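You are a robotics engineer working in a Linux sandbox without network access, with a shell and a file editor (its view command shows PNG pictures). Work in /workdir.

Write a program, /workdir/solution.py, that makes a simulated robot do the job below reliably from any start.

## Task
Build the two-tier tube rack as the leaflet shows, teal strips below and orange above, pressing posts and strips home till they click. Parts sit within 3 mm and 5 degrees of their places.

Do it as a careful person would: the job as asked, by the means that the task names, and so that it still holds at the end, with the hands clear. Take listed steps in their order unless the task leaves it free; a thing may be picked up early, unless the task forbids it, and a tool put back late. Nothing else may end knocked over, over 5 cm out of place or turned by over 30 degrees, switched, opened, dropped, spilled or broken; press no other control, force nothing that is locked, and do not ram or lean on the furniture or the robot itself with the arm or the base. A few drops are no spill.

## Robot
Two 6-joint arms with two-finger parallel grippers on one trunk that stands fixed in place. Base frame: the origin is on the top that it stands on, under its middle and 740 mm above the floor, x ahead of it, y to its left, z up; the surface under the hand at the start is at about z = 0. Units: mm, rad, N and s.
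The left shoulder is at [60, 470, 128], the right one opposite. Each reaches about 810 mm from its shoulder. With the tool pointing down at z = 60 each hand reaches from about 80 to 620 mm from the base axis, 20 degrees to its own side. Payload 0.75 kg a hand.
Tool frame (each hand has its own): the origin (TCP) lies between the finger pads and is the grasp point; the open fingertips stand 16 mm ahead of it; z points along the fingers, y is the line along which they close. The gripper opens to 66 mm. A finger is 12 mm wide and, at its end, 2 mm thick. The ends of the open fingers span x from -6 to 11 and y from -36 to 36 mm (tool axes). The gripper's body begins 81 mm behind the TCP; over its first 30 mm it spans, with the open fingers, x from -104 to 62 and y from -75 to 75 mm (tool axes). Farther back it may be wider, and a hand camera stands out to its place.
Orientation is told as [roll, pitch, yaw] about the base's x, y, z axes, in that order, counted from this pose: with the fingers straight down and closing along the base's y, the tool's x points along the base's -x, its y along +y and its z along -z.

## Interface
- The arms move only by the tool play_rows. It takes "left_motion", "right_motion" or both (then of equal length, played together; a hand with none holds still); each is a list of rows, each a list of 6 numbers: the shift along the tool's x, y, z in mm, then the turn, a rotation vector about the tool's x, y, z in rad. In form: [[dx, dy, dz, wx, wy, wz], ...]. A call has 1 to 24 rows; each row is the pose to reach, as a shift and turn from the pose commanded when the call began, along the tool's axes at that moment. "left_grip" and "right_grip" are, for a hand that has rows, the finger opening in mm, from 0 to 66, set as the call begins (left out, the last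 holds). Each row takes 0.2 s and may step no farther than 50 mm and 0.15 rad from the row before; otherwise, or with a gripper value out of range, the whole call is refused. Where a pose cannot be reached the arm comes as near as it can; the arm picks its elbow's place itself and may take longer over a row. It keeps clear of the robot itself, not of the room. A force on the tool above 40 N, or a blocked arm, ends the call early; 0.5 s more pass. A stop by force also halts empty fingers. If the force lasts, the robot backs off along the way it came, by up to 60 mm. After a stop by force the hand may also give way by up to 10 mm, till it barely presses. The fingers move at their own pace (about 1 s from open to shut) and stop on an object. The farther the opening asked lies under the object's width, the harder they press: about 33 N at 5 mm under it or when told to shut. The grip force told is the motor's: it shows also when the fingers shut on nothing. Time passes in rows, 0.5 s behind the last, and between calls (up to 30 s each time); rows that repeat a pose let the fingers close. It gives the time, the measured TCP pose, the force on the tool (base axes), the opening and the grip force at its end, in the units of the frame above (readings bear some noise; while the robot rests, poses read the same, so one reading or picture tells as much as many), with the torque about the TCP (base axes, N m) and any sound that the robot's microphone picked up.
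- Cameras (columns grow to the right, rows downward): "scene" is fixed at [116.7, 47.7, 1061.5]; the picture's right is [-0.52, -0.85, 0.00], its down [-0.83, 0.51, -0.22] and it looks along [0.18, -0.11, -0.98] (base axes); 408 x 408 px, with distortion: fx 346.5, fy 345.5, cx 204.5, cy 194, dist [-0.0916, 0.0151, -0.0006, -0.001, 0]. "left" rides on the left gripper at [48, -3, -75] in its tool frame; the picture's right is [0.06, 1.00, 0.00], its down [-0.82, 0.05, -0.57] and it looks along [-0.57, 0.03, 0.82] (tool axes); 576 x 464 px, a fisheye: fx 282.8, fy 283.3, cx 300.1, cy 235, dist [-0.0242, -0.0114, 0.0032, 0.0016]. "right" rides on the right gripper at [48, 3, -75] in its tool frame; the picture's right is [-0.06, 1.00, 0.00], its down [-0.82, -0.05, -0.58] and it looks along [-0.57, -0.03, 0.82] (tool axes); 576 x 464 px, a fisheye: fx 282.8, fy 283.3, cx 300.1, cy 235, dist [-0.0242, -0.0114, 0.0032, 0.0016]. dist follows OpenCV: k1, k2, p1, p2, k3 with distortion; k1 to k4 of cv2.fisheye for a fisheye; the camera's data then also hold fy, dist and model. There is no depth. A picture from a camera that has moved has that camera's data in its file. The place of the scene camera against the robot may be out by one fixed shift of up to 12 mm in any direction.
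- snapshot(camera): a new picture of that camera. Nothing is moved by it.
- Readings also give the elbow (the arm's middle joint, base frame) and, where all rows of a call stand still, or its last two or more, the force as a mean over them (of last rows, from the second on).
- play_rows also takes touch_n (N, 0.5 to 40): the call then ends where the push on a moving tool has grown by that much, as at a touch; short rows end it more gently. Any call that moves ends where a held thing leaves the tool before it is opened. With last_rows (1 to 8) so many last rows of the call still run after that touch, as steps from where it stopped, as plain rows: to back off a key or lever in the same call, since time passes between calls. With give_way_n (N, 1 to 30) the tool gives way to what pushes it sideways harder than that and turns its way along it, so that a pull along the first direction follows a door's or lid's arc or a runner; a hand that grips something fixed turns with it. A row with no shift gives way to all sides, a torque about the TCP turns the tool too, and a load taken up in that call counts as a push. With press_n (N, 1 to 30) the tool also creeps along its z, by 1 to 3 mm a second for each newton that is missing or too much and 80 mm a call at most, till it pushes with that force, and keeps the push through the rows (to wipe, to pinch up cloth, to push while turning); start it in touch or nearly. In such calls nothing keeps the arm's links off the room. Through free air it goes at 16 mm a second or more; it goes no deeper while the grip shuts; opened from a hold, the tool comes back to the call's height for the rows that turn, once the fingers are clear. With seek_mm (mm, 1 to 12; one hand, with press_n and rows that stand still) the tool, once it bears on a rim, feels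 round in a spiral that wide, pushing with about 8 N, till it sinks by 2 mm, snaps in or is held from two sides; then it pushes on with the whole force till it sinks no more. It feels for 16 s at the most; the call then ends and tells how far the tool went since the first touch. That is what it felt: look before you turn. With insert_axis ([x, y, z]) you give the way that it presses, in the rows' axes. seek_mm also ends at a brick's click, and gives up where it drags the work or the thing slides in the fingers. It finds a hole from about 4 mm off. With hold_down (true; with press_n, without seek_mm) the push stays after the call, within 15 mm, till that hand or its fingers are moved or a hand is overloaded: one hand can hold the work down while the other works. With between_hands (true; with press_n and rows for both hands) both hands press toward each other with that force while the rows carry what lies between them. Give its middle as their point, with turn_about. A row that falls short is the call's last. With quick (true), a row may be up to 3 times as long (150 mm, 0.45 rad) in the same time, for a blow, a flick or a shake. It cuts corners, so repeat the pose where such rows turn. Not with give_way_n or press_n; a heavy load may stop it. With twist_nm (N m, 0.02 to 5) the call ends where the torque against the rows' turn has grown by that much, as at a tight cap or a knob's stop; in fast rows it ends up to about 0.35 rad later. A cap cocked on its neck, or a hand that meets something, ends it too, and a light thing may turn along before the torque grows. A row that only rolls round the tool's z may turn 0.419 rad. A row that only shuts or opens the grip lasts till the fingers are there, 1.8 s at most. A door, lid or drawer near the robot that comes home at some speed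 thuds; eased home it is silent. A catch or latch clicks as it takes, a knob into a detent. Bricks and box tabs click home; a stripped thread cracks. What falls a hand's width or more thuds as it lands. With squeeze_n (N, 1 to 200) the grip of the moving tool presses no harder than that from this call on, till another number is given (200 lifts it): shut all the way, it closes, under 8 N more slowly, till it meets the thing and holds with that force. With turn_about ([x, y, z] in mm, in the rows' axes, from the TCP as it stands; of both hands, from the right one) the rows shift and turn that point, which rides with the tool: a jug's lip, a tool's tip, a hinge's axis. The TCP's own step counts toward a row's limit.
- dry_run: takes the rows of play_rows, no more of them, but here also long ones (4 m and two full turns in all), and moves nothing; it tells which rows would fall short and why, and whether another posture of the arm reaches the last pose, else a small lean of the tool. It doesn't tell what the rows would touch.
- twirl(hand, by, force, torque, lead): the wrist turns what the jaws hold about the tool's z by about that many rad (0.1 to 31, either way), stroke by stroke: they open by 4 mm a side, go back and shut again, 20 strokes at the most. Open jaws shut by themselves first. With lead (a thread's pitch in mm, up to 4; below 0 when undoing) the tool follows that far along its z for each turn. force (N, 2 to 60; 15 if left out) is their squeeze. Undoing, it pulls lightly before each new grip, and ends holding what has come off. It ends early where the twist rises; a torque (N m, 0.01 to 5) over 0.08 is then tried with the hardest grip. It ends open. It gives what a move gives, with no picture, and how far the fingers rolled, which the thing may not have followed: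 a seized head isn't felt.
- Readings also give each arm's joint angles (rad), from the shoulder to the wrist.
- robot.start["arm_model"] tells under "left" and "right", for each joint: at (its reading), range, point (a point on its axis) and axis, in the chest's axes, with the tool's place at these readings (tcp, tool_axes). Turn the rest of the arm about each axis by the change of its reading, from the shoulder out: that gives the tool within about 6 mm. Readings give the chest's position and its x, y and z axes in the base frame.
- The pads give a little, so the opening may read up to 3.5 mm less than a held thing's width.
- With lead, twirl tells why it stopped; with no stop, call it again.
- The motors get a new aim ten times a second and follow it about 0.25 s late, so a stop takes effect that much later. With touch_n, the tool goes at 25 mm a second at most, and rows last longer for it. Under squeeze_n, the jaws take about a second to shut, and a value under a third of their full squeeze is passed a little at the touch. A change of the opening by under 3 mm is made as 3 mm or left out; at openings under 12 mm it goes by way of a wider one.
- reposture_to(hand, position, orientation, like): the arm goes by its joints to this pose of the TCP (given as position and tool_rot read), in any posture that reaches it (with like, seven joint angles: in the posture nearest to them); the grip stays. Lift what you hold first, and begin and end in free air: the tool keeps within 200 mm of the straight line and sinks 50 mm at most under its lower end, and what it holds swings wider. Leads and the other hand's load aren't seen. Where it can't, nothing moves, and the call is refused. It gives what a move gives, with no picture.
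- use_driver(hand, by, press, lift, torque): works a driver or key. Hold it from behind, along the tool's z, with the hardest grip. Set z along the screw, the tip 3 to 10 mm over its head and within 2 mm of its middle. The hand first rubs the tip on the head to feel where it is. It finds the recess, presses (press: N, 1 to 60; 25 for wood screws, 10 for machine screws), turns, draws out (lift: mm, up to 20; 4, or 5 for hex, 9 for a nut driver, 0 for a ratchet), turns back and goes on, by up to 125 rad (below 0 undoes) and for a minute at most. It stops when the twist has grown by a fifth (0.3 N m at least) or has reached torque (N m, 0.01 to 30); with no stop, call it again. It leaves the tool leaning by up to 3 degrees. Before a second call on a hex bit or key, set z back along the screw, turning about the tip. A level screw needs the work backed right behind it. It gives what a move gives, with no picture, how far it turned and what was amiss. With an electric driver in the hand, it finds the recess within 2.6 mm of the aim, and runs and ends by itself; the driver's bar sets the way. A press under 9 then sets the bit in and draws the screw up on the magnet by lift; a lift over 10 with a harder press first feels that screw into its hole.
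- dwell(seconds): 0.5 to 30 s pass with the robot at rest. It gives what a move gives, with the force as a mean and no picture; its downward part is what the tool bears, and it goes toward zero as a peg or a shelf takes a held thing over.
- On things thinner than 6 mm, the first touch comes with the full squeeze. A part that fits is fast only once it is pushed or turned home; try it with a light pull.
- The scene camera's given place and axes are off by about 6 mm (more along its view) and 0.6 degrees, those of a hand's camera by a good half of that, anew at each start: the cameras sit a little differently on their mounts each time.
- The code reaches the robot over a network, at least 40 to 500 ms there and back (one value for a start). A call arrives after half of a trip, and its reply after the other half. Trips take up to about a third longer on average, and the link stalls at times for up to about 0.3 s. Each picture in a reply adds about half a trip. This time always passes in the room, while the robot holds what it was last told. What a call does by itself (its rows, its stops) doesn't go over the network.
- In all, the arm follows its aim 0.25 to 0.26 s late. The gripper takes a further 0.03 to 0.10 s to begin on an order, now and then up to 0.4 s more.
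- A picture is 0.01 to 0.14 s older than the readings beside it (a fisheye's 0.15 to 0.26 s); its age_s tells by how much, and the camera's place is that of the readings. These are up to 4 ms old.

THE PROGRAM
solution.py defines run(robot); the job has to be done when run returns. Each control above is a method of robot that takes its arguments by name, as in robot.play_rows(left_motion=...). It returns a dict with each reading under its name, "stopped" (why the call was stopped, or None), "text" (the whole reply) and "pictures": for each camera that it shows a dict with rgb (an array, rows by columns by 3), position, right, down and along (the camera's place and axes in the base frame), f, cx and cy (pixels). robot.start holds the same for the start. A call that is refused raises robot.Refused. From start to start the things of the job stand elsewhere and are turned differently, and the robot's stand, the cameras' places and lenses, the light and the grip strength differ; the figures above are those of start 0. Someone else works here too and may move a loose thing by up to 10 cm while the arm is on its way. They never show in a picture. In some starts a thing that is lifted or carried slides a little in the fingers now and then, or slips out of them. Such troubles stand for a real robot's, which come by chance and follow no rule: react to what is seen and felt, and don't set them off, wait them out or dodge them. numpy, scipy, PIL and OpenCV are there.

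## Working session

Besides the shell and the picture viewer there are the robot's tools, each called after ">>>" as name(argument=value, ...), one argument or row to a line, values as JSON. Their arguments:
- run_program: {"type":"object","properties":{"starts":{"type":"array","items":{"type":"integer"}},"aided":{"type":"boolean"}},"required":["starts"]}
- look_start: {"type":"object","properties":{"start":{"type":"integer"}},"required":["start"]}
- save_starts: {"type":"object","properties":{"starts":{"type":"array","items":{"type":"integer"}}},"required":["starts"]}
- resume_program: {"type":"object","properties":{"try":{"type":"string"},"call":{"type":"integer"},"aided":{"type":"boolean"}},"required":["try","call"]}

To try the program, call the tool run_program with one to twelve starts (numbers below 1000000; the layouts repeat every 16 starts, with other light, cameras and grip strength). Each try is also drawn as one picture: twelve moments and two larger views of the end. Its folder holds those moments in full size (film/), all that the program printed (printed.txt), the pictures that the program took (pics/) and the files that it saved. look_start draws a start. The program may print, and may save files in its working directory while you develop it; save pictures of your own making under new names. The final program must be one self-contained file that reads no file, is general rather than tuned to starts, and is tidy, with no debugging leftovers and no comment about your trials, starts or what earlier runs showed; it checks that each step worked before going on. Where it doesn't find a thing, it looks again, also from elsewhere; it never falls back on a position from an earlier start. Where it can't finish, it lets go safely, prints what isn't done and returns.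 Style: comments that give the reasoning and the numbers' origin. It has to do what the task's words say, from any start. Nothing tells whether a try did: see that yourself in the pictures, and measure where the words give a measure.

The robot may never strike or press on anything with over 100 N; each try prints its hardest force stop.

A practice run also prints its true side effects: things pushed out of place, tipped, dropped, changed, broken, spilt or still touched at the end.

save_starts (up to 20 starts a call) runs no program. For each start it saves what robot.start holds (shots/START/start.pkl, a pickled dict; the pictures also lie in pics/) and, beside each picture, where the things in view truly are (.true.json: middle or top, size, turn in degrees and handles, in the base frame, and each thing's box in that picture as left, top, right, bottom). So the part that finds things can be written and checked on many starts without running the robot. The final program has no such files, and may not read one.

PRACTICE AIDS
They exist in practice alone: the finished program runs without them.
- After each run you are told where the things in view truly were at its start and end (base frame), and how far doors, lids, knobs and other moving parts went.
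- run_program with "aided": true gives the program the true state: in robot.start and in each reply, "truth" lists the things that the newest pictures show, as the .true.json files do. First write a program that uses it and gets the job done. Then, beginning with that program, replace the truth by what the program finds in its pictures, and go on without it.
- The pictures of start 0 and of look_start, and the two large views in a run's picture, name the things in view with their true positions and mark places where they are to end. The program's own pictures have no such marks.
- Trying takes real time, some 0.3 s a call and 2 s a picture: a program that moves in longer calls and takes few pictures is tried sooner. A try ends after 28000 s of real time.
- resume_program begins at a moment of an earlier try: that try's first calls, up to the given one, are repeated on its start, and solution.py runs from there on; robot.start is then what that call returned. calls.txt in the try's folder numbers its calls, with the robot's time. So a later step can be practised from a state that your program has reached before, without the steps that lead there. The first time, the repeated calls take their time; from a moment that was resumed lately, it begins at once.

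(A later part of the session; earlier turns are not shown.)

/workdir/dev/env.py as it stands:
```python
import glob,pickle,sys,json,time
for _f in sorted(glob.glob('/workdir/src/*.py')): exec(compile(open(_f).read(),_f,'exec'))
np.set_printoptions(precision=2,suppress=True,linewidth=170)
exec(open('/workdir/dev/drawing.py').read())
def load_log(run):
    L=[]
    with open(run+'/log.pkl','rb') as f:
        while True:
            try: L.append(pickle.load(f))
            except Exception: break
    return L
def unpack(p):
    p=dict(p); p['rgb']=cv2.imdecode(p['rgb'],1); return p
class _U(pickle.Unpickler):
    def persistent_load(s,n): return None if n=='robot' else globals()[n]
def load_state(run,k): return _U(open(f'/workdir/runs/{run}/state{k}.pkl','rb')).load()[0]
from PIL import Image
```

```bash
cd /workdir; cat src/f_plan.py
```

```text
# ---------------------------------------------------------------- keeping clear

def disc(radius):
    return cv2.getStructuringElement(cv2.MORPH_ELLIPSE, (2 * int(radius / CELL) + 1,) * 2)


def cells_of(points):
    return np.clip(np.rint((points[..., :2] - GROUND[0, 0]) / CELL).astype(int), 0, np.array(GROUND.shape[:2]) - 1)


def paint(heights, a, b, half):
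    """Raises the heights within `half` of the line from a to b to that line."""
    a, b = np.asarray(a, float), np.asarray(b, float)
    low, high = cells_of(np.minimum(a, b) - half), cells_of(np.maximum(a, b) + half) + 1
    window = np.s_[low[0]:high[0], low[1]:high[1]]
    offset, along = GROUND[window] - a[:2], (b - a)[:2]
    share = np.clip(offset @ along / (along @ along + 1e-6), 0, 1)
    near = np.linalg.norm(offset - share[..., None] * along, axis=-1) <= half
    heights[window] = np.maximum(heights[window], near * (a[2] + share * (b[2] - a[2])))


def paint_thing(heights, kind, place):
    half = LENGTH[kind] / 2
    if abs(place[2, 0]) > 0.8:
        top = apply(place, np.sign(place[2, 0]) * half * X)
        paint(heights, top, top, 7)
    elif kind in RODS:
        paint(heights, *apply(place, [(-half, 0, 0), (half, 0, 0)]) + 5 * Z, 5.5)
    else:
        low = (half - 9, 9.5, RAIL_TOP) if kind == "rail" else (half - 9, 9.5, 8.1)
        high = (PIN_Y, 3, 34) if kind == "rail" else (23, 5, 13.7)
        for x, width, top in (low, high):
            paint(heights, *apply(place, [(-x, 0, top), (x, 0, top)]), width)


def furniture(views):
    """The heights of walls, leaflet and the robot's own feet, and where wood (cradles, post block) stands."""
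    bare, wood, seen = np.zeros((3,) + GROUND.shape[:2], np.float32)
    for view in views:
        _, red, blue, valid = np.moveaxis(cv2.blur(view.image, (5, 5)), -1, 0)
        valid = valid > 0.99
        bare[view.crop] += valid & ((red + blue < -0.06) & (red - blue < 0.2) | (red > 0.45))   # or an orange strip
        wood[view.crop] += valid & (red > 0.1) & (blue < -0.25) & (red < 0.45)
        seen[view.crop] += valid
    bare = cv2.morphologyEx((bare > 0.3 * seen).astype(np.uint8), cv2.MORPH_OPEN, disc(8))
    bare = cv2.morphologyEx(bare, cv2.MORPH_CLOSE, disc(16)) > 0
    wood = cv2.morphologyEx((wood > 0.45 * seen).astype(np.uint8), cv2.MORPH_OPEN, disc(6))
    x, y = np.moveaxis(GROUND, -1, 0)
    # Where the green table ends ahead, a leaflet leans back; where it ends at a side, something tall stands.
    last_x = np.where(bare, x, 520).max(0, initial=520)
    heights = np.clip(1.6 * (x - last_x), 0, 300).astype(np.float32)
    heights[y < np.where(bare, y, -570).min(1, keepdims=True, initial=-570)] = 600
    heights[(y > 530) & (x > 250)] = 350
    paint(heights, (0, 0, 600), (-60, 0, 600), 50)      # the pole between the arms
    for side in SIGN:
        foot = shoulder_of(side) * [1, 1, 0]
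        paint(heights, foot + 14 * Z, foot + 14 * Z, 108)
        paint(heights, foot + 85 * Z, foot + 85 * Z, 100)
        paint(heights, foot + 170 * Z, foot + 170 * Z - 60 * X, 62)
    return heights, cv2.morphologyEx(wood, cv2.MORPH_CLOSE, disc(10)) > 0


class Relief:
    """The heights of all that stands on the table, widened by 2, 8 and 20 mm. Going straight up is always free."""

    def __init__(self, heights):
        self.levels = [cv2.dilate(heights, disc(radius)) for radius in (2, 8, 20)]

    def depths(self, points):
        """For each set of points, how far its deepest one is under each of the three reliefs."""
        at = cells_of(points)
        at = at[..., 0] * GROUND.shape[1] + at[..., 1]
        return [np.maximum(level.ravel()[at] - np.maximum(points[..., 2], 0), 0).max(-1) for level in self.levels]

    def cost(self, points):
        touch, close, near = self.depths(points)
        return (6 * np.minimum(touch / 2, 1) + 0.3 * np.minimum(touch, 60) + 2 * np.minimum(close / 8, 1)
                + np.minimum(near / 20, 1) + 1.5 * np.maximum(0.5 - points[..., 2].min(-1), 0))


def hand_points(opening):
    """Points on the hand, in tool axes, as one hand's camera shows the other. The fingers flare backward."""
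    back = np.array([0, 4, 9, 16, 26, 38, 52, 66.0])[:, None]
    parts = [np.hstack([x + dx * back, k * (opening / 2 + y + dy * back), TIP - back])
             for k in (1, -1) for x, dx in ((-1.6, -0.41), (3.3, -0.05), (8.3, 0.31)) for y, dy in ((0, 0.1), (1.7, 0.42))]
    return np.concatenate(parts + [
        grid_of([-19, -6, 8, 21], np.linspace(-75, 75, 12), [-81]),     # the crossbar that the fingers slide on
        grid_of([-19, 21], np.linspace(-75, 75, 7), [-103]),
        grid_of([-36, 38], [-20, 0, 20], [-85, -135]),
        grid_of([-104, -90, -76, -62], [-25, -8, 8, 25], [-107]),       # the housing opposite the camera
        grid_of([-110], [-25, 0, 25], [-130]),
        grid_of([48, 66], [-12, 0, 12], [-66, -88]),                    # the camera
        grid_of([-32, 0, 32], [-34, 34], [-160, -200])])


def arm_points(arm, tools, q, carried):
    """Points carried by the tool, with some under the forearm, for a stack of tool poses and their readings."""
    elbow = arm.shoulder + UPPER_ARM * pointing(q[:, 0], q[:, 1])
    along = pointing(q[:, 0], q[:, 1] + q[:, 2])
    forearm = elbow[:, None] + np.linspace(100, FOREARM, 7)[:, None] * along[:, None] - 42 * Z
    return np.concatenate([apply(tools, carried), forearm], 1)


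def strain(arm, q):
    slack = arm.slack(q)
    return np.where(slack > 0, 3 * np.maximum(1 - slack / 0.2, 0) ** 2, np.inf)


def foot_room(arm, q, carried):
    """The robot keeps its hand, as the readings place it, out of a cylinder round the arm's foot (sized by dry runs)."""
    hands = Rotation.from_euler("ZY", np.c_[q[:, 0], q[:, 1] + q[:, 2]]) * Rotation.from_euler("ZYZ", q[:, 3:])
    wrists = UPPER_ARM * pointing(q[:, 0], q[:, 1]) + FOREARM * pointing(q[:, 0], q[:, 1] + q[:, 2])
    x, y, z = np.moveaxis(wrists[:, None] + (carried + HAND * Z) @ hands.inv().as_matrix(), -1, 0)
    return np.maximum(np.hypot(x, y) - 112, z + arm.shoulder[2] - 87).min(1)


def pose_costs(arm, tools, opening, relief, lift):
    """For tool poses that must be reached from `lift` above: a cost for lack of room and for joints near their ends."""
    q, hand = arm.joints(tools), hand_points(opening)
    cost = np.maximum(strain(arm, q), strain(arm, arm.joints(shifted(tools, lift * Z))))
    ok = np.isfinite(cost)
    if ok.any():
        cost[ok] += relief.cost(arm_points(arm, tools[ok], q[ok], hand))
    folded = ok & (q[:, 2] > 2)
    if folded.any():
        cost[folded] += 0.06 * np.maximum(18 - foot_room(arm, q[folded], hand), 0) ** 2
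    return cost


# ---------------------------------------------------------------- choosing a grasp

LIFT = 45.0     # straight up by this much frees a part from the block, the cradle or the rack


def grasp(tilt, along, depth, height=0.0):
    """The tool in a part's axes: leaning by `tilt`, the fingers' middle line meets (along, 0, height) `depth` behind the tips."""
    R = rot_y(-tilt) @ DOWN
    return pose((along, 0, height) - R @ [3.3, 0, TIP - depth], R)


def post_grasps():
    """A standing post is held near its top, the hand leaning to the side on which the camera still looks down at
    the rack. At about 29 degrees the camera would look along the post and not see its lower end."""
    for lean, depth in grid_of(np.radians([-12, 0, 10, 18, 39, 46, 54, 62]), [3.5, 9]):
        yield grasp(np.pi / 2 - lean, 20 - POST_LENGTH / 2, depth), ((lean - 0.15) / 0.5) ** 2 + 3 * (depth < 5), 12, 26, True


def bar_grasps(kind):
    """Beyond 40 degrees of lean, the gripper's body would meet the table."""
    for tilt in np.radians([0, 10, -10, 20, -20, 30, -30, 40, -40]):
        corner = 5 * abs(np.sin(tilt))      # a leaning fingertip's lower corner is this far under its middle
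        lean = (tilt / (0.5 if kind == "tube" else 0.4)) ** 2
        if kind == "tube":
            for along, (under, shallow) in product((0, 20, -20, 40, -40, 65, -65), ((9, 0), (5.2, 0.5), (3.8, 2))):
                yield grasp(tilt, along, (under - corner) / np.cos(tilt)), lean + (along / 32) ** 2 + shallow, 12, 24, True
        elif kind == "rail":    # by the solid part under its pockets
            for along, turn in product((0, 14, -14, 28, -28, 50, -50, 68, -68), (0, np.pi)):
                yield (pose(rotation=rot_z(turn)) @ grasp(tilt, along, 0, 3 + corner), lean + min((along / 14) ** 2, 5),
                       19.9, 33, abs(along) < 30)
        else:
            # By the rib, with an opening of less than the whole width: the tips come to rest on the shoulders beside it.
            for along in (0, 10, -10, 18, -18):
                yield grasp(tilt, along, 0, 8.7 + corner), lean + (along / 14) ** 2, 11.2, 16.5, True
            # Where there is no room for that: by the ends of the rib, or by a flat end of the strip.
            yield pose(rotation=rot_z(np.pi / 2)) @ grasp(tilt, 0, 0, 8.7 + corner), lean + 3, 55.6, 66, False
            for along in (45, -45, 64, -64):
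                yield grasp(tilt, along, 0, 3 + corner), lean + 4, 19.9, 33, False


class Grasps:
    """The ways to hold a kind of part: the tool's poses in its axes; what speaks against each (leaning, holding off
    the middle, holding shallowly); the width held and the opening on the way there; and whether the hold is firm
    enough to seat the part, or only serves to lay it elsewhere."""

    def __init__(self, kind):
        ways = post_grasps() if kind == "post" else bar_grasps(kind)
        self.poses, self.dislike, self.widths, self.openings, self.firm = map(np.array, zip(*ways))


def turns_for(kind):
    """The turns that leave a part as it is, and what speaks against holding it so."""
    ends = [np.eye(3)] if kind == "rail" else [np.eye(3), rot_z(np.pi)]
    rolls = {"tube": np.radians([0, 9, -9, 18, -18, 27, -27]), "post": np.arange(24) * np.pi / 12}.get(kind, [0.0])
    return (np.array([pose(rotation=rot_x(roll) @ end) for end in ends for roll in rolls]),
            np.array([(roll / 0.25) ** 2 * (kind == "tube") for _ in ends for roll in rolls]))


GRASPS = {kind: Grasps(kind) for kind in PIECES}
TURNS = {kind: turns_for(kind) for kind in PIECES}


def upright(kind, place):
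    """A part's place; a lying rod's is rolled so that its z points up."""
    along = place[:3, 0]
    if kind not in RODS or abs(along[2]) > 0.8:
        return place
    across = unit(np.cross(Z, along))
    return pose(place[:3, 3], np.column_stack([along, across, np.cross(along, across)]))


def holds(arms, kind, place, relief, seated=False):
    """For each arm, and each grasp of a part at this place, the best of the part's equal poses: (costs, poses)."""
    (turns, dislike), grasps = TURNS[kind], GRASPS[kind]
    places, found = upright(kind, place) @ turns, {}
    for arm in arms:
        costs = np.full((len(grasps.poses), len(turns)), np.inf)
        for opening in set(grasps.openings):
            group = (grasps.openings == opening) & (grasps.firm | (not seated))
            if group.any():
                tools = (places[None] @ grasps.poses[group, None]).reshape(-1, 4, 4)
                costs[group] = pose_costs(arm, tools, opening, relief, LIFT).reshape(-1, len(turns)) + dislike
        found[arm] = costs.min(1), places[costs.argmin(1)]
    return found


class Plan:
    """The best way to move a part, given the holds at both ends: the arm, the grasp, and the part's two poses."""

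    def __init__(self, thing, starts, ends, seat=None):
        grasps = GRASPS[thing.kind]
        costs = {arm: starts[arm][0] + ends[arm][0] + grasps.dislike + thing.misses for arm in starts}
        self.arm = min(costs, key=lambda arm: costs[arm].min())
        i = costs[self.arm].argmin()
        self.thing, self.ends, self.seat, self.cost = thing, ends, seat, costs[self.arm][i]
        self.grasp, self.source, self.target = grasps.poses[i], starts[self.arm][1][i], ends[self.arm][1][i]
        self.width, self.opening = grasps.widths[i], grasps.openings[i]


def grasps_across(length):
    """Grasps for a bar that rests on any side, the fingertips reaching down to its x axis; and what speaks against them."""
    ways = grid_of(np.linspace(-0.27, 0.27, 7) * length, [0, 0.3, -0.3, 0.6, -0.6], [0, np.pi])
    return (np.array([pose(rotation=rot_z(turn)) @ grasp(tilt, along, 0, 5 * abs(np.sin(tilt))) for along, tilt, turn in ways]),
            (ways / [0.15 * length, 0.5, np.inf]) ** 2 @ np.ones(3))


class Tipping:
    """The ways to turn a part over its lower edge on the side k. A strip is pushed there by its upper side, with the fingers
    shut and leaning back, for they flare. A rail would only slide: it is pinched by a pin, and the hand turns with it."""

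    def __init__(self, kind, k, corners):
        self.pinched, side = kind == "rail", corners[:, 1].max()
        pivot = k * (k * corners[corners[:, 2] < 0.5, 1]).max() * Y
        if self.pinched:
            touches, self.opening, sweep = [(x, -k * (side + 3.5), 4.5) for x in (PIN_Y, -PIN_Y)], 28, 1.2
            hands = [rot_x(k * lean) @ rot_z(turn) @ DOWN for lean in (0.5, 0.35, 0.65) for turn in (np.pi / 2, -np.pi / 2)]
        else:
            height = corners[:, 2].max() - 4.5
            touches, self.opening, sweep = [(0, -k * side, height)], 0, np.arctan2(side + k * pivot[1], height) + 0.45
            hands = [rot_x(k * lean) @ rot_z(turn) @ DOWN for lean in (0.4, 0.2, 0) for turn in (0, np.pi)]
        steps = [(-8 * k * Y, np.eye(3))] + [(2.5 * self.pinched * angle * Z, rot_x(-k * angle)) for angle in np.linspace(0, sweep, 8)]
        self.ways = np.array([[pose(pivot + shift + turn @ (touch - pivot), turn @ R if self.pinched else R) @ pose(-FINGERTIPS[0])
                               for shift, turn in steps] for R in hands for touch in touches])
        self.landing = pivot + (10 if self.pinched else 7) * k * Y

    def best(self, arm, place, relief):
        """The cost and the tool's poses of the best way, with the part at this place; the first ones are preferred."""
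        costs = pose_costs(arm, place @ self.ways.reshape(-1, 4, 4), self.opening, relief, 20).reshape(len(self.ways), -1).max(1)
        way = (costs + np.linspace(0, 1, len(costs))).argmin()
        return costs[way], place @ self.ways[way]


# ---------------------------------------------------------------- ways and viewpoints

def raised(arm, q, by):
    """Readings with the tool higher by so much; where the arm is too short for that, it draws the hand in."""
    T = shifted(arm.true_pose(q), by * Z)
    inward = unit((arm.shoulder - T[:3, 3]) * [1, 1, 0])
    readings = arm.joints(np.array([shifted(T, inward * d) for d in np.arange(0, 200, 4)]))
    return arm.off_wall(np.clip(readings[np.argmax(readings[:, 2] > JOINT_LOW[2])], JOINT_LOW, JOINT_HIGH))


def way_to(arm, goal, relief, carried):
    """Readings that lead up, across and down to the goal, no higher than is needed to stay well clear."""
    def swept(way):
        return arm_points(arm, np.array([arm.true_pose(q) for q in way]), np.array(way), carried)

    ends = arm.q, goal
    lows = swept(ends)[..., 2].min(1)
    # A longer way also keeps above any lying part (34 mm), for it may have been moved.
    floor = 44 if np.linalg.norm(step_to(*map(arm.true_pose, ends))[:3]) > 120 else 14
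    best = None
    for level in np.arange(min(lows), 330, 20):
        up, down = [[raised(arm, q, h) for h in np.linspace(0, level - low, int((level - low) / 30) + 2)]
                    if level > low else [q] for q, low in zip(ends, lows)]
        count = int(np.abs(up[-1] - down[-1]) @ [30, 30, 25, 10, 12, 8]) + 2
        points = swept([arm.off_wall(q) for q in np.linspace(up[-1], down[-1], count)])
        # Near a wall the ends themselves are within the margin; no height helps there.
        _, close, near = relief.depths(points - 14 * Z)
        risk = (close.max() + np.where(near < 150, near, 0).max() + max(floor - points[..., 2].min(), 0)
                + relief.depths(swept(up + down))[0].max())
        if best is None or risk < best[0] - 1:
            # The arm trails its command, so it is given a row's time to reach each corner.
            best = risk, up[1:] + up[1:][-1:] + arm.swing_way(up[-1], down[-1]) + down[1:][-1:] + down[-2::-1]
        if risk == 0:
            break
    return best[1]


def vantage(arm, points, near, relief, carried, opening, rng, distance, aim):
    """Readings close to `near` at which the camera shows most of the points; each call draws other candidates.

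    It is to look along `aim`, the more strictly the longer that is.
    """
    count = 3000
    turns = Rotation.from_rotvec(rng.normal(size=(count, 3)) * rng.uniform(0.02, 0.5, (count, 1))).as_matrix()
    tools = np.tile(np.eye(4), (count, 1, 1))
    tools[:, :3, :3] = turns @ arm.true_pose(near)[:3, :3]
    # The camera sees from 12 degrees on its own side of the tool's z to 25 on the other, and on between the fingers.
    sight = unit(np.column_stack([rng.uniform(-0.7, 0.1, count), rng.normal(0, 0.12, count), np.ones(count)]))
    ranges = distance * rng.uniform(0.8, 1.7, count)
    tools[:, :3, 3] = points.mean(0) - np.einsum("nij,nj->ni", tools[:, :3, :3], sight * ranges[:, None] + arm.mount[:3, 3])
    q = arm.joints(tools)
    ok = arm.slack(q) > 0.02
    if not ok.any():
        return None
    tools, q, ranges = tools[ok], q[ok], ranges[ok]
    cameras = tools @ arm.mount
    rays = points - cameras[:, None, :3, 3]
    uv = arm.lens.pixels(rays @ cameras[:, :3, :3])
    shown = arm.lens.inside(uv, 22) & (arm.lens.colours(uv, finger_mask(arm.lens, arm.mount, opening - 6)) == 0)
    cost = (14 * (1 - shown.mean(1)) + np.abs(q - near) @ [3, 2, 2, 2.5, 2.5, 1.5] + 2 * ranges / distance + 0.3 * strain(arm, q)
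            - unit(rays.mean(1)) @ aim + 5 * relief.cost(arm_points(arm, tools, q, carried) - 22 * Z))
    return q[cost.argmin()]
```

```bash
cd /workdir; cat src/e_find.py
```

```text
# ---------------------------------------------------------------- finding things on the table

CELL = 2.0      # mm a pixel in a plan view
GROUND = np.stack(np.meshgrid(np.arange(-60, 760, CELL), np.arange(-780, 560, CELL), indexing="ij"), -1)


class Shot(Picture):
    """A hand camera's picture with its fingers masked; the arm's calibration gives `camera` and `cov`."""

    def __init__(self, data, arm):
        super().__init__(data)
        self.arm, self.q = arm, arm.q
        self.mask = finger_mask(self, arm.mount, arm.opening)
        self.locate()

    def locate(self):
        self.camera = self.arm.true_pose(self.q) @ self.arm.mount
        self.cov, self.white = self.arm.calibration.camera_cov(self.arm, self.q, False), self.arm.white

    def laid_out(self, points):
        """What it shows at a grid of points: log brightness, log red/green, log blue/green, and 1 where that holds."""
        uv = self.pixels(apply(inverse(self.camera), points))
        r, g, b = np.moveaxis(np.log(self.colours(uv, self.rgb.astype(np.float32)) + 8), -1, 0)
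        r += 0.2 * ramp(r - np.log(263), -0.06, -0.01) * ramp(r - b, 0.3, 0.6)       # a burnt-out red is redder than it reads
        valid = self.inside(uv) & (self.colours(uv, self.mask) == 0)
        return np.dstack([(r + g + b) / 3, r - g - self.white[0], b - g - self.white[1], valid]).astype(np.float32)

    def shows(self, points):
        uv = self.pixels(apply(inverse(self.camera), points))
        return self.inside(uv, 8) & (self.colours(uv[None], self.mask)[0] == 0)

    def range_of(self, place):
        return np.linalg.norm(place[:3, 3] - self.camera[:3, 3])


class SceneShot(Shot):
    """A picture of the fixed camera, whose stated place is off by some 12 mm and 0.6 degrees."""

    def __init__(self, data):
        Picture.__init__(self, data)
        self.camera, self.cov = self.place, spread(10, 10, 12, 0.01, 0.01, 0.01)
        self.mask, self.white = np.zeros((self.height, self.width), np.uint8), np.zeros(2)


class PlanView:
    """A picture laid out on a level plane."""

    def __init__(self, shot, height):
        self.height = height
        image = shot.laid_out(np.dstack([GROUND, np.full(GROUND.shape[:2], float(height))]))
        # Beyond 55 degrees from the vertical, things hide each other and a pixel covers several mm.
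        image[..., 3] *= np.linalg.norm(GROUND - shot.camera[:2, 3], axis=-1) < 1.43 * (shot.camera[2, 3] - height)
        left, top, columns, rows = cv2.boundingRect(image[..., 3].astype(np.uint8))
        self.crop = np.s_[top:top + max(rows, 1), left:left + max(columns, 1)]
        self.image, self.corner = image[self.crop].copy(), GROUND[top, left]

    def turned(self, angle):
        """The view resampled with its rows running along `angle`, and the map from (row, column) to base x, y."""
        axes = np.array([[-np.sin(angle), np.cos(angle)], [np.cos(angle), np.sin(angle)]]).T
        size = np.ceil(np.abs(axes.T) @ self.image.shape[:2]).astype(int) + 2
        shift = np.array(self.image.shape[:2]) / 2 - axes @ size / 2
        warp = np.column_stack([axes, shift])[::-1][:, [1, 0, 2]]
        image = cv2.warpAffine(self.image, warp, tuple(size[::-1].tolist()),
                               flags=cv2.INTER_LINEAR | cv2.WARP_INVERSE_MAP)
        return image, np.column_stack([CELL * axes, self.corner + CELL * shift])


def box_mean(image, along, across):
    return cv2.blur(image, (int(along / CELL) | 1, int(across / CELL) | 1), borderType=cv2.BORDER_CONSTANT)


def both_sides(image, distance, axis=0):
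    return np.roll(image, int(distance / CELL), axis), np.roll(image, -int(distance / CELL), axis)


def ramp(x, low, high):
    return np.clip((x - low) / (high - low), 0, 1)


def best_peaks(score, to_base, angle, least):
    rows, columns = np.nonzero((score > least) & (score == cv2.dilate(score, np.ones((9, 31), np.uint8))))
    return [(score[r, c], to_base @ [r, c, 1], angle) for r, c in zip(rows, columns)]


def find_plates(view):
    """Places where a bright plate lies between two dark rails, the likeliest first."""
    found = []
    for angle in np.arange(0, np.pi, np.pi / 36):
        image, to_base = view.turned(angle)
        valid = (image[..., 3] > 0.99).astype(np.float32)

        def level(along, across):
            seen = box_mean(valid, along, across)
            return np.where(seen > 0.3, box_mean(image[..., 0] * valid, along, across) / (seen + 1e-6), np.nan)

        rails = np.fmax(*both_sides(level(16, 170), RAIL_X, 1))
        rims = np.fmin(*both_sides(level(150, 24), 86))
        beyond = np.fmax(*both_sides(level(150, 20), 122))
        middle = level(150, 150)
        score = np.minimum(middle, rims) - rails + 1.5 * np.minimum(rims - beyond, 0.5)
        found += best_peaks(np.nan_to_num(score).astype(np.float32), to_base, angle, 0.5)
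    return [pose((*xy, 0), rot_z(angle)) for _, xy, angle in sorted(found, key=lambda f: -f[0])]


def coloured(image, kind):
    """How much each pixel has the colour of a strip or of a rail, from 0 to 1."""
    light, red, blue = np.moveaxis(image[..., :3], -1, 0)
    if kind == "rail":
        return ramp(np.percentile(light, 60) - light, 0.2, 0.5) * ramp(red + blue, -0.12, -0.02)
    return ramp(red + 0.3 * blue, 0.2, 0.32) if kind == "orange strip" else ramp(-red, 0.35, 0.55)


def bar_evidence(image, kind):
    """How much each pixel looks like the middle line of such a part lying along the rows, from 0 to 1.

    Against the white plate, the table has red/green -0.06 and blue/green -0.07, wood 0.25 and -0.5,
    steel 0 and 0.04, orange 0.55 and -0.3 to -0.7; teal has red/green -0.6; a rail is half as bright as the table.
    """
    core = box_mean(image, 10, 6)
    light, red, blue = core[..., 0], core[..., 1], core[..., 2]
    if kind in RODS:
        # Against each side, steel is bluer, or less green, or not as coloured, or grey and of another brightness.
        sides = [np.max([ramp(bluer, 0.02, 0.07), ramp(bluer + redder, 0.03, 0.08) * ramp(bluer, -0.03, 0),
                         ramp(np.abs(redder), 0.12, 0.25), ramp(np.abs(lighter), 0.15, 0.35) * ramp(blue, -0.03, 0.01)], axis=0)
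                 for lighter, redder, bluer, _ in (np.moveaxis(core - side, -1, 0) for side in both_sides(core, 12))]
        around = np.minimum(*both_sides(light, 22))
        return (np.minimum(*sides) * ramp(blue, -0.18, -0.08) * ramp(np.abs(red), 0.25, 0.12)
                * ramp(light - around, -0.6, -0.35))
    if kind == "rail":
        wide = box_mean(image[..., 0], 14, 18)
        return ramp(np.minimum(*both_sides(light, 22)) - wide, 0.15, 0.5) * ramp(np.abs(red), 0.25, 0.12)
    return box_mean(coloured(image, kind), 2, 18) - np.minimum(*both_sides(box_mean(coloured(image, kind), 2, 6), 20))


def bar_scores(image, kind):
    """For a part with its middle at each pixel: the share of its length that shows, and the share that is in view."""
    valid = (box_mean(image[..., 3], 10, 26) > 0.99).astype(np.float32)
    evidence, length = bar_evidence(image, kind) * valid, LENGTH[kind]
    overrun = np.maximum(*both_sides(box_mean(evidence, 24, 2), length / 2 + 16, 1))
    return (box_mean(1.3 * evidence - 0.3 * valid, length, 6) - 0.2 * overrun).astype(np.float32), box_mean(valid, length, 6)


def find_bars(view, kinds):
    """Parts lying flat: (score, kind, place)."""
    found = []
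    for angle in np.arange(0, np.pi, np.pi / 60):
        image, to_base = view.turned(angle)
        for kind in kinds:
            for value, xy, _ in best_peaks(bar_scores(image, kind)[0], to_base, angle, 0.33):
                found.append((value, kind, pose((*xy, view.height if kind in RODS else 0), rot_z(angle))))
    return found


def trace_bar(shot, kind, place, along, across):
    """The best place for a lying part within so many mm of this one, and the share of it that shows there."""
    x, y = np.meshgrid(np.arange(-220, 220.1, CELL), np.arange(-60, 60.1, CELL))
    score, in_view = bar_scores(shot.laid_out(apply(place, np.dstack([x, y, 0 * x + 8 * (kind not in RODS)]))), kind)
    near = (np.abs(x) <= along) & (np.abs(y) <= across)
    best = np.unravel_index(np.where(near, score - 2e-4 * np.hypot(x, y), -1).argmax(), x.shape)
    return place @ pose((x[best], y[best], 0)), score[best] / max(in_view[best], 0.2)


def match_outlines(shot, kind, place):
    """For each way in which a strip or rail may rest near this place: the area (mm2) by which its outline covers more of
    its colour than of the ground, and the place where it does so."""
    x, y = np.meshgrid(np.arange(-125, 126.0), np.arange(-50, 51.0))
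    ground = np.dstack([x, y, 0 * x])
    turns = [place @ pose(rotation=rot_z(angle)) for angle in np.radians(np.arange(-4, 4.1, 1))]
    images = [shot.laid_out(apply(turn, ground)) for turn in turns]
    images = [(2 * coloured(image, kind) - 1) * (image[..., 3] > 0.99) for image in images]
    found = []
    for _, way, _ in resting_ways(kind, place):
        shape, local = PIECES[kind][0]
        eye, points = (apply(inverse(way @ local), p) for p in (shot.camera[:3, 3], apply(place, ground[12:-12, 12:-12])))
        outline = np.isfinite(shape.hits(eye, (points - eye).reshape(-1, 3), 0)).reshape(points.shape[:2])
        areas = np.array([cv2.matchTemplate(image.astype(np.float32), outline.astype(np.float32), cv2.TM_CCORR) for image in images])
        turn, row, column = np.unravel_index(areas.argmax(), areas.shape)
        found.append((areas.max(), turns[turn] @ pose((column - 12, row - 12, 0))))
    return found


def trace_rod(shot, place, length, along, across):
    """Looks for a lying rod within so many mm of a place. Gives the share of it that shows, and measurements:
    (a point of it, a direction, how far the point has to move that way, the doubt of that), in the place's axes."""
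    eye = apply(inverse(place), shot.camera[:3, 3])
    up = unit(eye * [0, 1, 1])
    side, half = np.cross(up, X), length / 2

    # Its middle is the straight line with the most evidence; lines are told by their offsets at the two ends.
    x, y = np.meshgrid(np.arange(10 - half, half - 9, CELL), np.arange(-50, 50.1, CELL))
    image = shot.laid_out(apply(place, x[..., None] * X + y[..., None] * side))
    valid = (box_mean(image[..., 3], 2, 26) > 0.99).astype(np.float32)
    evidence = cv2.GaussianBlur(bar_evidence(image, "tube") * valid, (1, 7), 1, sigmaY=1.0)
    lines = grid_of(*[np.arange(-across, across + 0.1, 0.5)] * 2)
    rows = (lines @ [0.5 - x[0] / length, 0.5 + x[0] / length] + 50) / CELL
    at = np.dstack([np.broadcast_to(np.arange(x.shape[1]), rows.shape), rows])
    best = (shot.colours(at, evidence).mean(1) - 1e-4 * (lines ** 2).sum(1)).argmax()
    found, measured = shot.colours(at[best], evidence), []
    for k, offset in zip((-1, 1), lines[best]):
        mine = found * (k * x[0] > 0)
        if mine.sum() > 6:
            middle = mine @ x[0] / mine.sum()
            measured.append((middle * X, side, np.interp(middle, [-half, half], lines[best]), 1.2))

        # Along a rod only the grain changes, so its end is the first change on the way out that is well above that.
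        s, t = np.meshgrid(np.arange(half - along - 20, half + along + 3, 0.5), np.linspace(-4.2, 4.2, 9))
        skin = k * s[..., None] * X + (t + offset)[..., None] * side + np.sqrt(TUBE_RADIUS ** 2 - t * t)[..., None] * up
        image = cv2.GaussianBlur(shot.laid_out(apply(place, skin)), (0, 1), 2.5)
        # The mean of roots plays down a change in the narrow highlight alone.
        change = np.sqrt(np.linalg.norm(np.gradient(image, axis=1) * [1, 0, 4, 0], axis=2)).mean(0) ** 2
        peaks = np.r_[False, (change[1:-1] > change[:-2]) & (change[1:-1] >= change[2:]), False] & (s[0] > half - along)
        strength = peaks * ramp(change / max(np.median(change[:60]), 0.002), 2.5, 6)
        lead = strength - np.r_[0, np.maximum.accumulate(strength)[:-1]]
        end = lead.argmax()
        if lead[end] > 0.2 and image[:, end, 3].min() > 0.99:
            slant = (eye[0] - k * half) / (eye @ up - TUBE_RADIUS)
            measured.append((k * half * X, X - slant * up, k * (s[0, end] - half), 0.7))
    return found.sum() / max(shot.colours(at[best], valid).sum(), 20), measured


def fit_rod(shot, place, cov, length, along, across):
    """Joins a rod's measurements with what was known: its place, covariance, the share that shows, and the ends seen."""
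    step = np.zeros(6)
    for _ in range(2):
        share, measured = trace_rod(shot, nudged(place, step), length, along, across)
        moves = np.array([np.r_[way, np.cross(point, way)] / doubt for point, way, _, doubt in measured]).reshape(-1, 6)
        misses = np.array([by / doubt for _, _, by, doubt in measured]) + moves @ step
        likely = misses ** 2 < 4 ** 2 * (np.diag(moves @ cov @ moves.T) + 1)
        moves, misses = moves[likely], misses[likely]
        gain = cov @ moves.T @ np.linalg.inv(moves @ cov @ moves.T + np.eye(len(moves)))
        step = gain @ misses
    say("      rod", len(measured), likely.sum(), np.array([m[2] for m in measured]))
    return nudged(place, step), cov - gain @ moves @ cov, share, np.count_nonzero(moves[:, 0])


def pocket_filled(shot, seat, k):
    """Whether a tube's end lies in its pocket; None if that is hidden.

    In its pocket it is about twice as bright as the rail, and lower than the rail's top, which stays dark all round.
    Anywhere else it covers some of the back wall or of a rib, or leaves the pocket dark.
    """
    top = RAIL_TOP - POCKET_FLOOR - TUBE_RADIUS
    wall, ribs, tube = [shot.laid_out(apply(seat, (grid_of(x, y, [z]) * [k, 1, 1]).reshape(len(y), -1, 3))) for x, y, z in (
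        (np.arange(111, 115.1, 0.5), [-3, 0, 3], top), ([99, 103, 107], [-12, -9.5, 9.5, 12], top),
        ([100, 103, 106], np.linspace(-3, 3, 5), 5.5))]
    if min(image[..., 3].min() for image in (wall, ribs, tube)) < 0.99:
        return None
    rail = np.median(ribs[..., 0])
    covered = max(wall[..., 0].min(1).max(), np.median(ribs[..., 0], 1).max())
    return bool(covered - rail < 0.55 and tube[..., 0].mean() - rail > -0.1)


class Change:
    """What differs between two pictures from the same place, leaving out where a part was in the first of them."""

    def __init__(self, before, after, line):
        self.shots, self.camera = (before, after), after.camera
        line = apply(inverse(before.camera), line)
        width = int(2 * 17 * before.focal[0] / np.linalg.norm(line, axis=1).min())      # 17 mm to each side
        cv2.polylines(before.mask, [np.rint(before.pixels(line)).astype(np.int32)], False, 1, width)

    def laid_out(self, points):
        """As for a picture; but the first value tells how surely something has changed, from 0 to 1."""
        before, after = (shot.laid_out(points) for shot in self.shots)
        valid = before[..., 3] * after[..., 3]
        # The grain is about even in the root of the brightness, where it comes to 0.2 at most.
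        step = np.exp(np.maximum(before, after)[..., :1] / 2) / 2 * (after - before)
        change = np.linalg.norm(cv2.GaussianBlur(step[..., :3], (0, 0), 1), axis=-1)
        return np.dstack([ramp(change, 0.4, 1.6) * valid, step[..., 1:3], valid]).astype(np.float32)


def find_newcomer(changes, length):
    """The place of a bar that has turned up, or None. The first change, seen from above, gives the plane in which it
    lies; the others, seen from the sides, its height at each end."""
    view, eye, found = PlanView(changes[0], 10), changes[0].camera[:3, 3], []
    for angle in np.arange(0, np.pi, np.pi / 120):
        image, to_base = view.turned(angle)
        core = box_mean(image[..., 0], 0.9 * length, 10)
        found += best_peaks(core - 0.5 * np.mean(both_sides(core, 24), 0), to_base, angle, 0.25)
    if not found:
        return None
    score, xy, angle = max(found, key=lambda f: f[0])
    # It may look longer, for being high, or shorter, for lying aslant: so its middle is that of all that has changed.
    along = np.arange(-0.7, 0.7, 0.01) * length
    ground = apply(pose((*xy, 10), rot_z(angle)), grid_of(along, np.arange(-12, 12.1, CELL), [0]).reshape(13, -1, 3))
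    weights = np.minimum(changes[0].laid_out(ground)[..., 0], 0.7)
    middle = np.average(ground.reshape(-1, 3), 0, weights.ravel())
    line = middle + np.outer(np.linspace(-0.45, 0.45, 49) * length, rot_z(angle)[:, 0])

    heights = np.arange(0, 180, CELL)
    plane = line + (eye - line) * ((heights - 10) / (eye[2] - 10))[:, None, None]
    votes = cv2.GaussianBlur(sum(change.laid_out(plane)[..., 0] for change in changes[1:]), (0, 0), 1.5)
    ends = grid_of(*[np.arange(2, len(heights), 0.5)] * 2)
    at = np.dstack(np.broadcast_arrays(np.arange(49), np.linspace(*ends.T, 49, axis=1)))
    fits = changes[0].shots[0].colours(at, votes).mean(1) - 0.0004 * ends.sum(1)     # where nothing shows, it lies low
    a, b = (line[i] + (eye - line[i]) * (CELL * row - 10) / (eye[2] - 10) for i, row in zip((0, -1), ends[fits.argmax()]))
    say("  newcomer", round(score, 2), round(fits.max(), 2), a, b)
    return pose((a + b) / 2, rot_z(np.arctan2(*(b - a)[1::-1])) @ rot_y(-np.arcsin(unit(b - a)[2])))


BLOCK_PITCH = 46.0      # between the holes of the wooden block that holds the posts


def find_post_tops(shots):
    """Standing posts: a dark hole at a post's height that several pictures agree on, the more so in a row of four."""
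    votes, views = np.zeros(GROUND.shape[:2]), np.zeros(GROUND.shape[:2])
    for shot in shots:
        view = PlanView(shot, POST_FOOT + POST_LENGTH)
        light, size = view.image[..., 0], cv2.getStructuringElement(cv2.MORPH_ELLIPSE, (9, 9))
        hole = cv2.morphologyEx(cv2.GaussianBlur(light, (0, 0), 1.0), cv2.MORPH_BLACKHAT, size)
        valid = cv2.erode(view.image[..., 3], size, borderValue=0)
        votes[view.crop] += valid * cv2.GaussianBlur(cv2.dilate(ramp(hole, 0.15, 0.7), np.ones((3, 3))), (0, 0), 0.7)
        views[view.crop] += valid
    score = (votes / (views + 1.2)).astype(np.float32)
    peaks = (score > 0.25) & (score == cv2.dilate(score, np.ones((13, 13), np.uint8)))
    angles = np.radians(np.arange(180.0))
    steps = BLOCK_PITCH * np.arange(-3, 4)[:, None, None] * np.column_stack([np.cos(angles), np.sin(angles)])
    near, found = cv2.dilate(score, np.ones((3, 3))), []
    for value, xy in zip(score[peaks], GROUND[peaks]):
        row = near[tuple(cells_of(xy + steps).T)]
        mates = max(row[:, first:first + 4].sum(1).max() for first in range(4)) - row[0, 3]
        found.append((value + mates / 3, "post", standing_at(*xy)))
    return found


class Thing(Body):
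    """A loose part, one in the rack (placed in the rack's axes), or a held one (in the tool's)."""

    def __init__(self, kind, place, cov=None, held=False):
        super().__init__(PIECES[kind], place, cov)
        self.kind, self.length = kind, LENGTH[kind]
        self.misses = 0.0       # for each grasp, a cost for the times that it has failed
        self.source = None      # where it was before it was taken or went missing
        self.fallen = False     # whether it may have tumbled
        self.perched = False    # whether it has fallen on something; then its place is that of its middle line
        self.ends = 0           # how often an end of a lying rod has shown where it should
        if kind == "post" and self.standing and not held:
            self.pieces, self.place = STANDING_POST, standing_at(*place[:2, 3])

    @property
    def standing(self):
        return abs(self.place[2, 0]) > 0.8

    def line(self, count=2):
        return apply(self.place, np.outer(np.linspace(-0.5, 0.5, count), X * self.length))

    def doubt(self, scale=1.0):
        """How far off a place from a plan view may be: strips and rails lie flat, rods may lie on other things."""
        if self.standing:       # in the block; its ring tells little about its height
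            return spread(0.5, 3 * scale, 3 * scale, 0, 0.01, 0.01)
        if self.kind in RODS:
            return spread(8 * scale, 4 * scale, 5 * scale, 0, 0.035 * scale, 0.03 * scale)
        return spread(5 * scale, 4 * scale, 1, 0.01, 0.01, 0.04 * scale)

    def overlaps(self, other, gap):
        """Whether a good part of this thing lies within `gap` of the other's middle line."""
        points = apply(inverse(other.place), self.line(9))
        off = np.hypot(np.maximum(np.abs(points[:, 0]) - other.length / 2, 0),
                       np.hypot(points[:, 1], points[:, 2] * other.standing))
        if self.standing:
            off = np.linalg.norm((self.line(9) - other.place[:3, 3])[:, :2], axis=1)
        return (off < gap).mean() > 0.4

    def best_shots(self, shots):
        """Up to four pictures that show the most of it from the closest."""
        shares = [shot.shows(self.line(7)).mean() / shot.range_of(self.place) for shot in shots]
        return [shots[i] for i in np.argsort(shares)[::-1][:4] if shares[i] > 0.5 * max(shares)]

    def fit(self, shots):
        """Refines the pose picture by picture; gives the share of its edges that were found."""
        seen = found = 0
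        for shot in self.best_shots(shots):
            self.cov = align(shot, shot.camera, shot.cov, [self], shot.mask)[1][6:12, 6:12]
            seen, found = seen + self.seen, found + self.seen * self.support
        self.seen, self.support = seen, found / max(seen, 1)
        return self.support

    def trace(self, shots):
        """A lying rod's flanks mirror the table, so its ends tell its height better than its edges do."""
        self.cov = self.doubt(1.5)
        for shot in self.best_shots(shots):
            cov = self.cov + spread(1.5, 1.5, 1, 0, 0.005, 0.005)
            self.place, self.cov = fit_rod(shot, self.place, cov, self.length, 25, 10)[:2]
```

```bash
cd /workdir; for s in 80 81 82 85; do echo == $s; grep -E "#STOP" -B3 runs/025_start$s/debug.txt | grep -v candidate | cut -c1-170 | head -14; done; cat dev/a5.py; cat dev/x_slip.py
```

```text
== 80
276     carrying 20.0
280     rack 280 0.83 0.78 [-1.4 -0.4  0.6]
286     gripped 13.0 [-16.5   5.4  38.5] [-7.8  7.5 30.8]
287   #STOP stopped in row 5 (left hand): the held thing left the tool; the commanded pose is now the measured one ['stopped in row 5 (left hand): the held thing left the
--
302     rack 318 0.75 0.7 [ 0.8 -0.2 -0.6]
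302   newcomer 0.66 0.11 [ 221.4 -660.1   77. ] [ 168.6 -585.     4. ]
302     carrying 31.6
303   #STOP stopped in row 15 (right hand): the force on the tool passed its limit at 51 N (the readings are from after the stop); the commanded pose is now the measured 
303 SETBACK stopped in row 15 (right hand): the force on the tool passed its limit at 51 N (the readings are from after the stop); the commanded pose is now the measured 
308     carrying 31.6
309   #STOP stopped in row 15 (right hand): the force on the tool passed its limit at 47 N (the readings are from after the stop); the commanded pose is now the measured 
309 SETBACK stopped in row 15 (right hand): the force on the tool passed its limit at 47 N (the readings are from after the stop); the commanded pose is now the measured 
314     carrying 31.6
== 81
971     rack 427 0.77 0.68 [ 0.1 -0.2 -0.3]
971   newcomer 0.83 0.26 [ 323.9 -663.6   54. ] [ 299.8 -540.6   92. ]
971     carrying 32.4
972   #STOP stopped in row 7 (right hand): the force on the tool passed its limit at 40 N (the readings are from after the stop); the commanded pose is now the measured o
972 SETBACK stopped in row 7 (right hand): the force on the tool passed its limit at 40 N (the readings are from after the stop); the commanded pose is now the measured o
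977     carrying 32.0
978   #STOP stopped in row 7 (right hand): the force on the tool passed its limit at 42 N (the readings are from after the stop); the commanded pose is now the measured o
978 SETBACK stopped in row 7 (right hand): the force on the tool passed its limit at 42 N (the readings are from after the stop); the commanded pose is now the measured o
983     carrying 32.0
984   #STOP stopped in row 7 (right hand): the force on the tool passed its limit at 44 N (the readings are from after the stop); the commanded pose is now the measured o
984 SETBACK stopped in row 7 (right hand): the force on the tool passed its limit at 44 N (the readings are from after the stop); the commanded pose is now the measured o
989     carrying 32.0
990   #STOP stopped in row 17 (right hand): the force on the tool passed its limit at 43 N (the readings are from after the stop); the commanded pose is now the measured 
990 SETBACK stopped in row 17 (right hand): the force on the tool passed its limit at 43 N (the readings are from after the stop); the commanded pose is now the measured 
== 82
628   newcomer 0.81 -0.0 [ -24.6 -706.8    4. ] [ -46.  -591.2    4. ]
628 post [ 0.   0.   0.  38.7] right [ -35.3 -649.     4. ] cost 38.7 seat [105. -87.  71.] grasp [ 0.5  0.  -0.9] [-48.    0.   12.6]
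628   relay False 38.7 right [506. 101.  71.]
629   #STOP None ["right hand out of reach, approached as far as the arm can: row 12 (row 12: the arm would meet the robot's body; short by 20.0 mm and 0.017 rad)"]
--
636     rack 422 0.73 0.62 [ 0.1  0.  -0.2]
636   newcomer 0.93 0.4 [ 252.3 -659.2   42. ] [ 364.9 -656.8   48. ]
636     carrying 32.0
637   #STOP stopped in row 10 (right hand): the force on the tool passed its limit at 43 N (the readings are from after the stop); the commanded pose is now the measured 
637 SETBACK stopped in row 10 (right hand): the force on the tool passed its limit at 43 N (the readings are from after the stop); the commanded pose is now the measured 
642     carrying 32.0
643   #STOP stopped in row 10 (right hand): the force on the tool passed its limit at 44 N (the readings are from after the stop); the commanded pose is now the measured 
643 SETBACK stopped in row 10 (right hand): the force on the tool passed its limit at 44 N (the readings are from after the stop); the commanded pose is now the measured 
648     carrying 32.0
== 85
760   newcomer 0.26 0.05 [ -35.8 -645.3    4. ] [ -71.2 -470.6   26. ]
760 rail [40] left [ -53.5 -558.     0. ] cost inf seat [-105.    0.  118.] grasp [ 0.  0. -1.] [ 3.3  0.  19. ]
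760   relay True 34.2 right [ 130. -120.    0.]
761   #STOP stopped in row 11 (right hand): the force on the tool passed its limit at 45 N (the readings are from after the stop); the commanded pose is now the measured 
761 SETBACK stopped in row 11 (right hand): the force on the tool passed its limit at 45 N (the readings are from after the stop); the commanded pose is now the measured 
766 rail [40] left [ -53.5 -558.     0. ] cost inf seat [-105.    0.  118.] grasp [ 0.  0. -1.] [ 3.3  0.  19. ]
766   relay True 34.2 right [ 130. -120.    0.]
767   #STOP stopped in row 9 (right hand): the force on the tool passed its limit at 47 N (the readings are from after the stop); the commanded pose is now the measured o
767 SETBACK stopped in row 9 (right hand): the force on the tool passed its limit at 47 N (the readings are from after the stop); the commanded pose is now the measured o
772 rail [40] left [ -53.5 -558.     0. ] cost inf seat [-105.    0.  118.] grasp [ 0.  0. -1.] [ 3.3  0.  19. ]
772   relay True 34.0 right [130. -80.   0.]
773   #STOP stopped in row 11 (right hand): the force on the tool passed its limit at 46 N (the readings are from after the stop); the commanded pose is now the measured 
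773 SETBACK stopped in row 11 (right hand): the force on the tool passed its limit at 46 N (the readings are from after the stop); the commanded pose is now the measured 
778 rail [40] left [ -53.5 -558.     0. ] cost inf seat [-105.    0.  118.] grasp [ 0.  0. -1.] [ 3.3  0.  19. ]
exec(open('/workdir/dev/env.py').read())
L=load_log('runs/'+sys.argv[1]); a,b=map(int,sys.argv[2:4])
for i in range(a,min(b+1,len(L))):
    n,kw,r=L[i]; s='left' if 'left_motion' in kw or 'left' in (kw.get('camera'),kw.get('hand')) else 'right'
    if n=='snapshot': print(i,'snap'); continue
    print(i,n[:4],s[0],len(kw.get(s+'_motion',[])),np.round(r.get(s+'_position')).astype(int),np.array(r[s+'_joint angles'])[[0,1,3,4,5,6]],np.round(r.get(s+'_ft_force')).astype(int),r.get(s+'_grip_width'),(r['stopped'] or '')[8:70],[l[:60] for l in r['text'].split('\n') if 'heard' in l or 'leant' in l or 'touch' in l or 'reach' in l])


# ---- development only: lets go of a carried part at a random moment, to practise the recovery
_xr = np.random.default_rng(7)
_P_DROP = {"tube": 0.25, "post": 0.35, "rail": 0.55, "teal strip": 0.5, "orange strip": 0.5}
_armed = {}
_take = Job.take
def take(self, plan):
    global _xr
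    plan = _take(self, plan)
    _armed.clear()
    _xr = np.random.default_rng(int(abs(plan.source[0, 3]) * 1000))
    if _xr.random() < _P_DROP[plan.thing.kind]:
        _armed[plan.arm.side] = _xr.choice([0, 1, 2], p=[0.25, 0.55, 0.2])
    return plan
Job.take = take
_send = Arm.send
def send(self, commands, grip=None, **options):
    if self.load and self.side in _armed:
        _armed[self.side] -= 1
        if _armed[self.side] < 0:
            del _armed[self.side]
            k = _xr.integers(min(2, len(commands)), len(commands) + 1)
            _send(self, commands[:k])
            load, self.load = self.load, None
            T = self.true_pose() @ load.place
            say("DROP", load.kind, T[:3, 3].round(), "rack", apply(inverse(self.calibration.rack), T[:3, 3]).round())
            _send(self, [self.command] * 2, min(self.opening + 14, 66))
            _send(self, [self.command] * 4, 0)
            self.load = load
            raise Setback("the part has slipped out of the fingers")
    return _send(self, commands, grip, **options)
Arm.send = send
```

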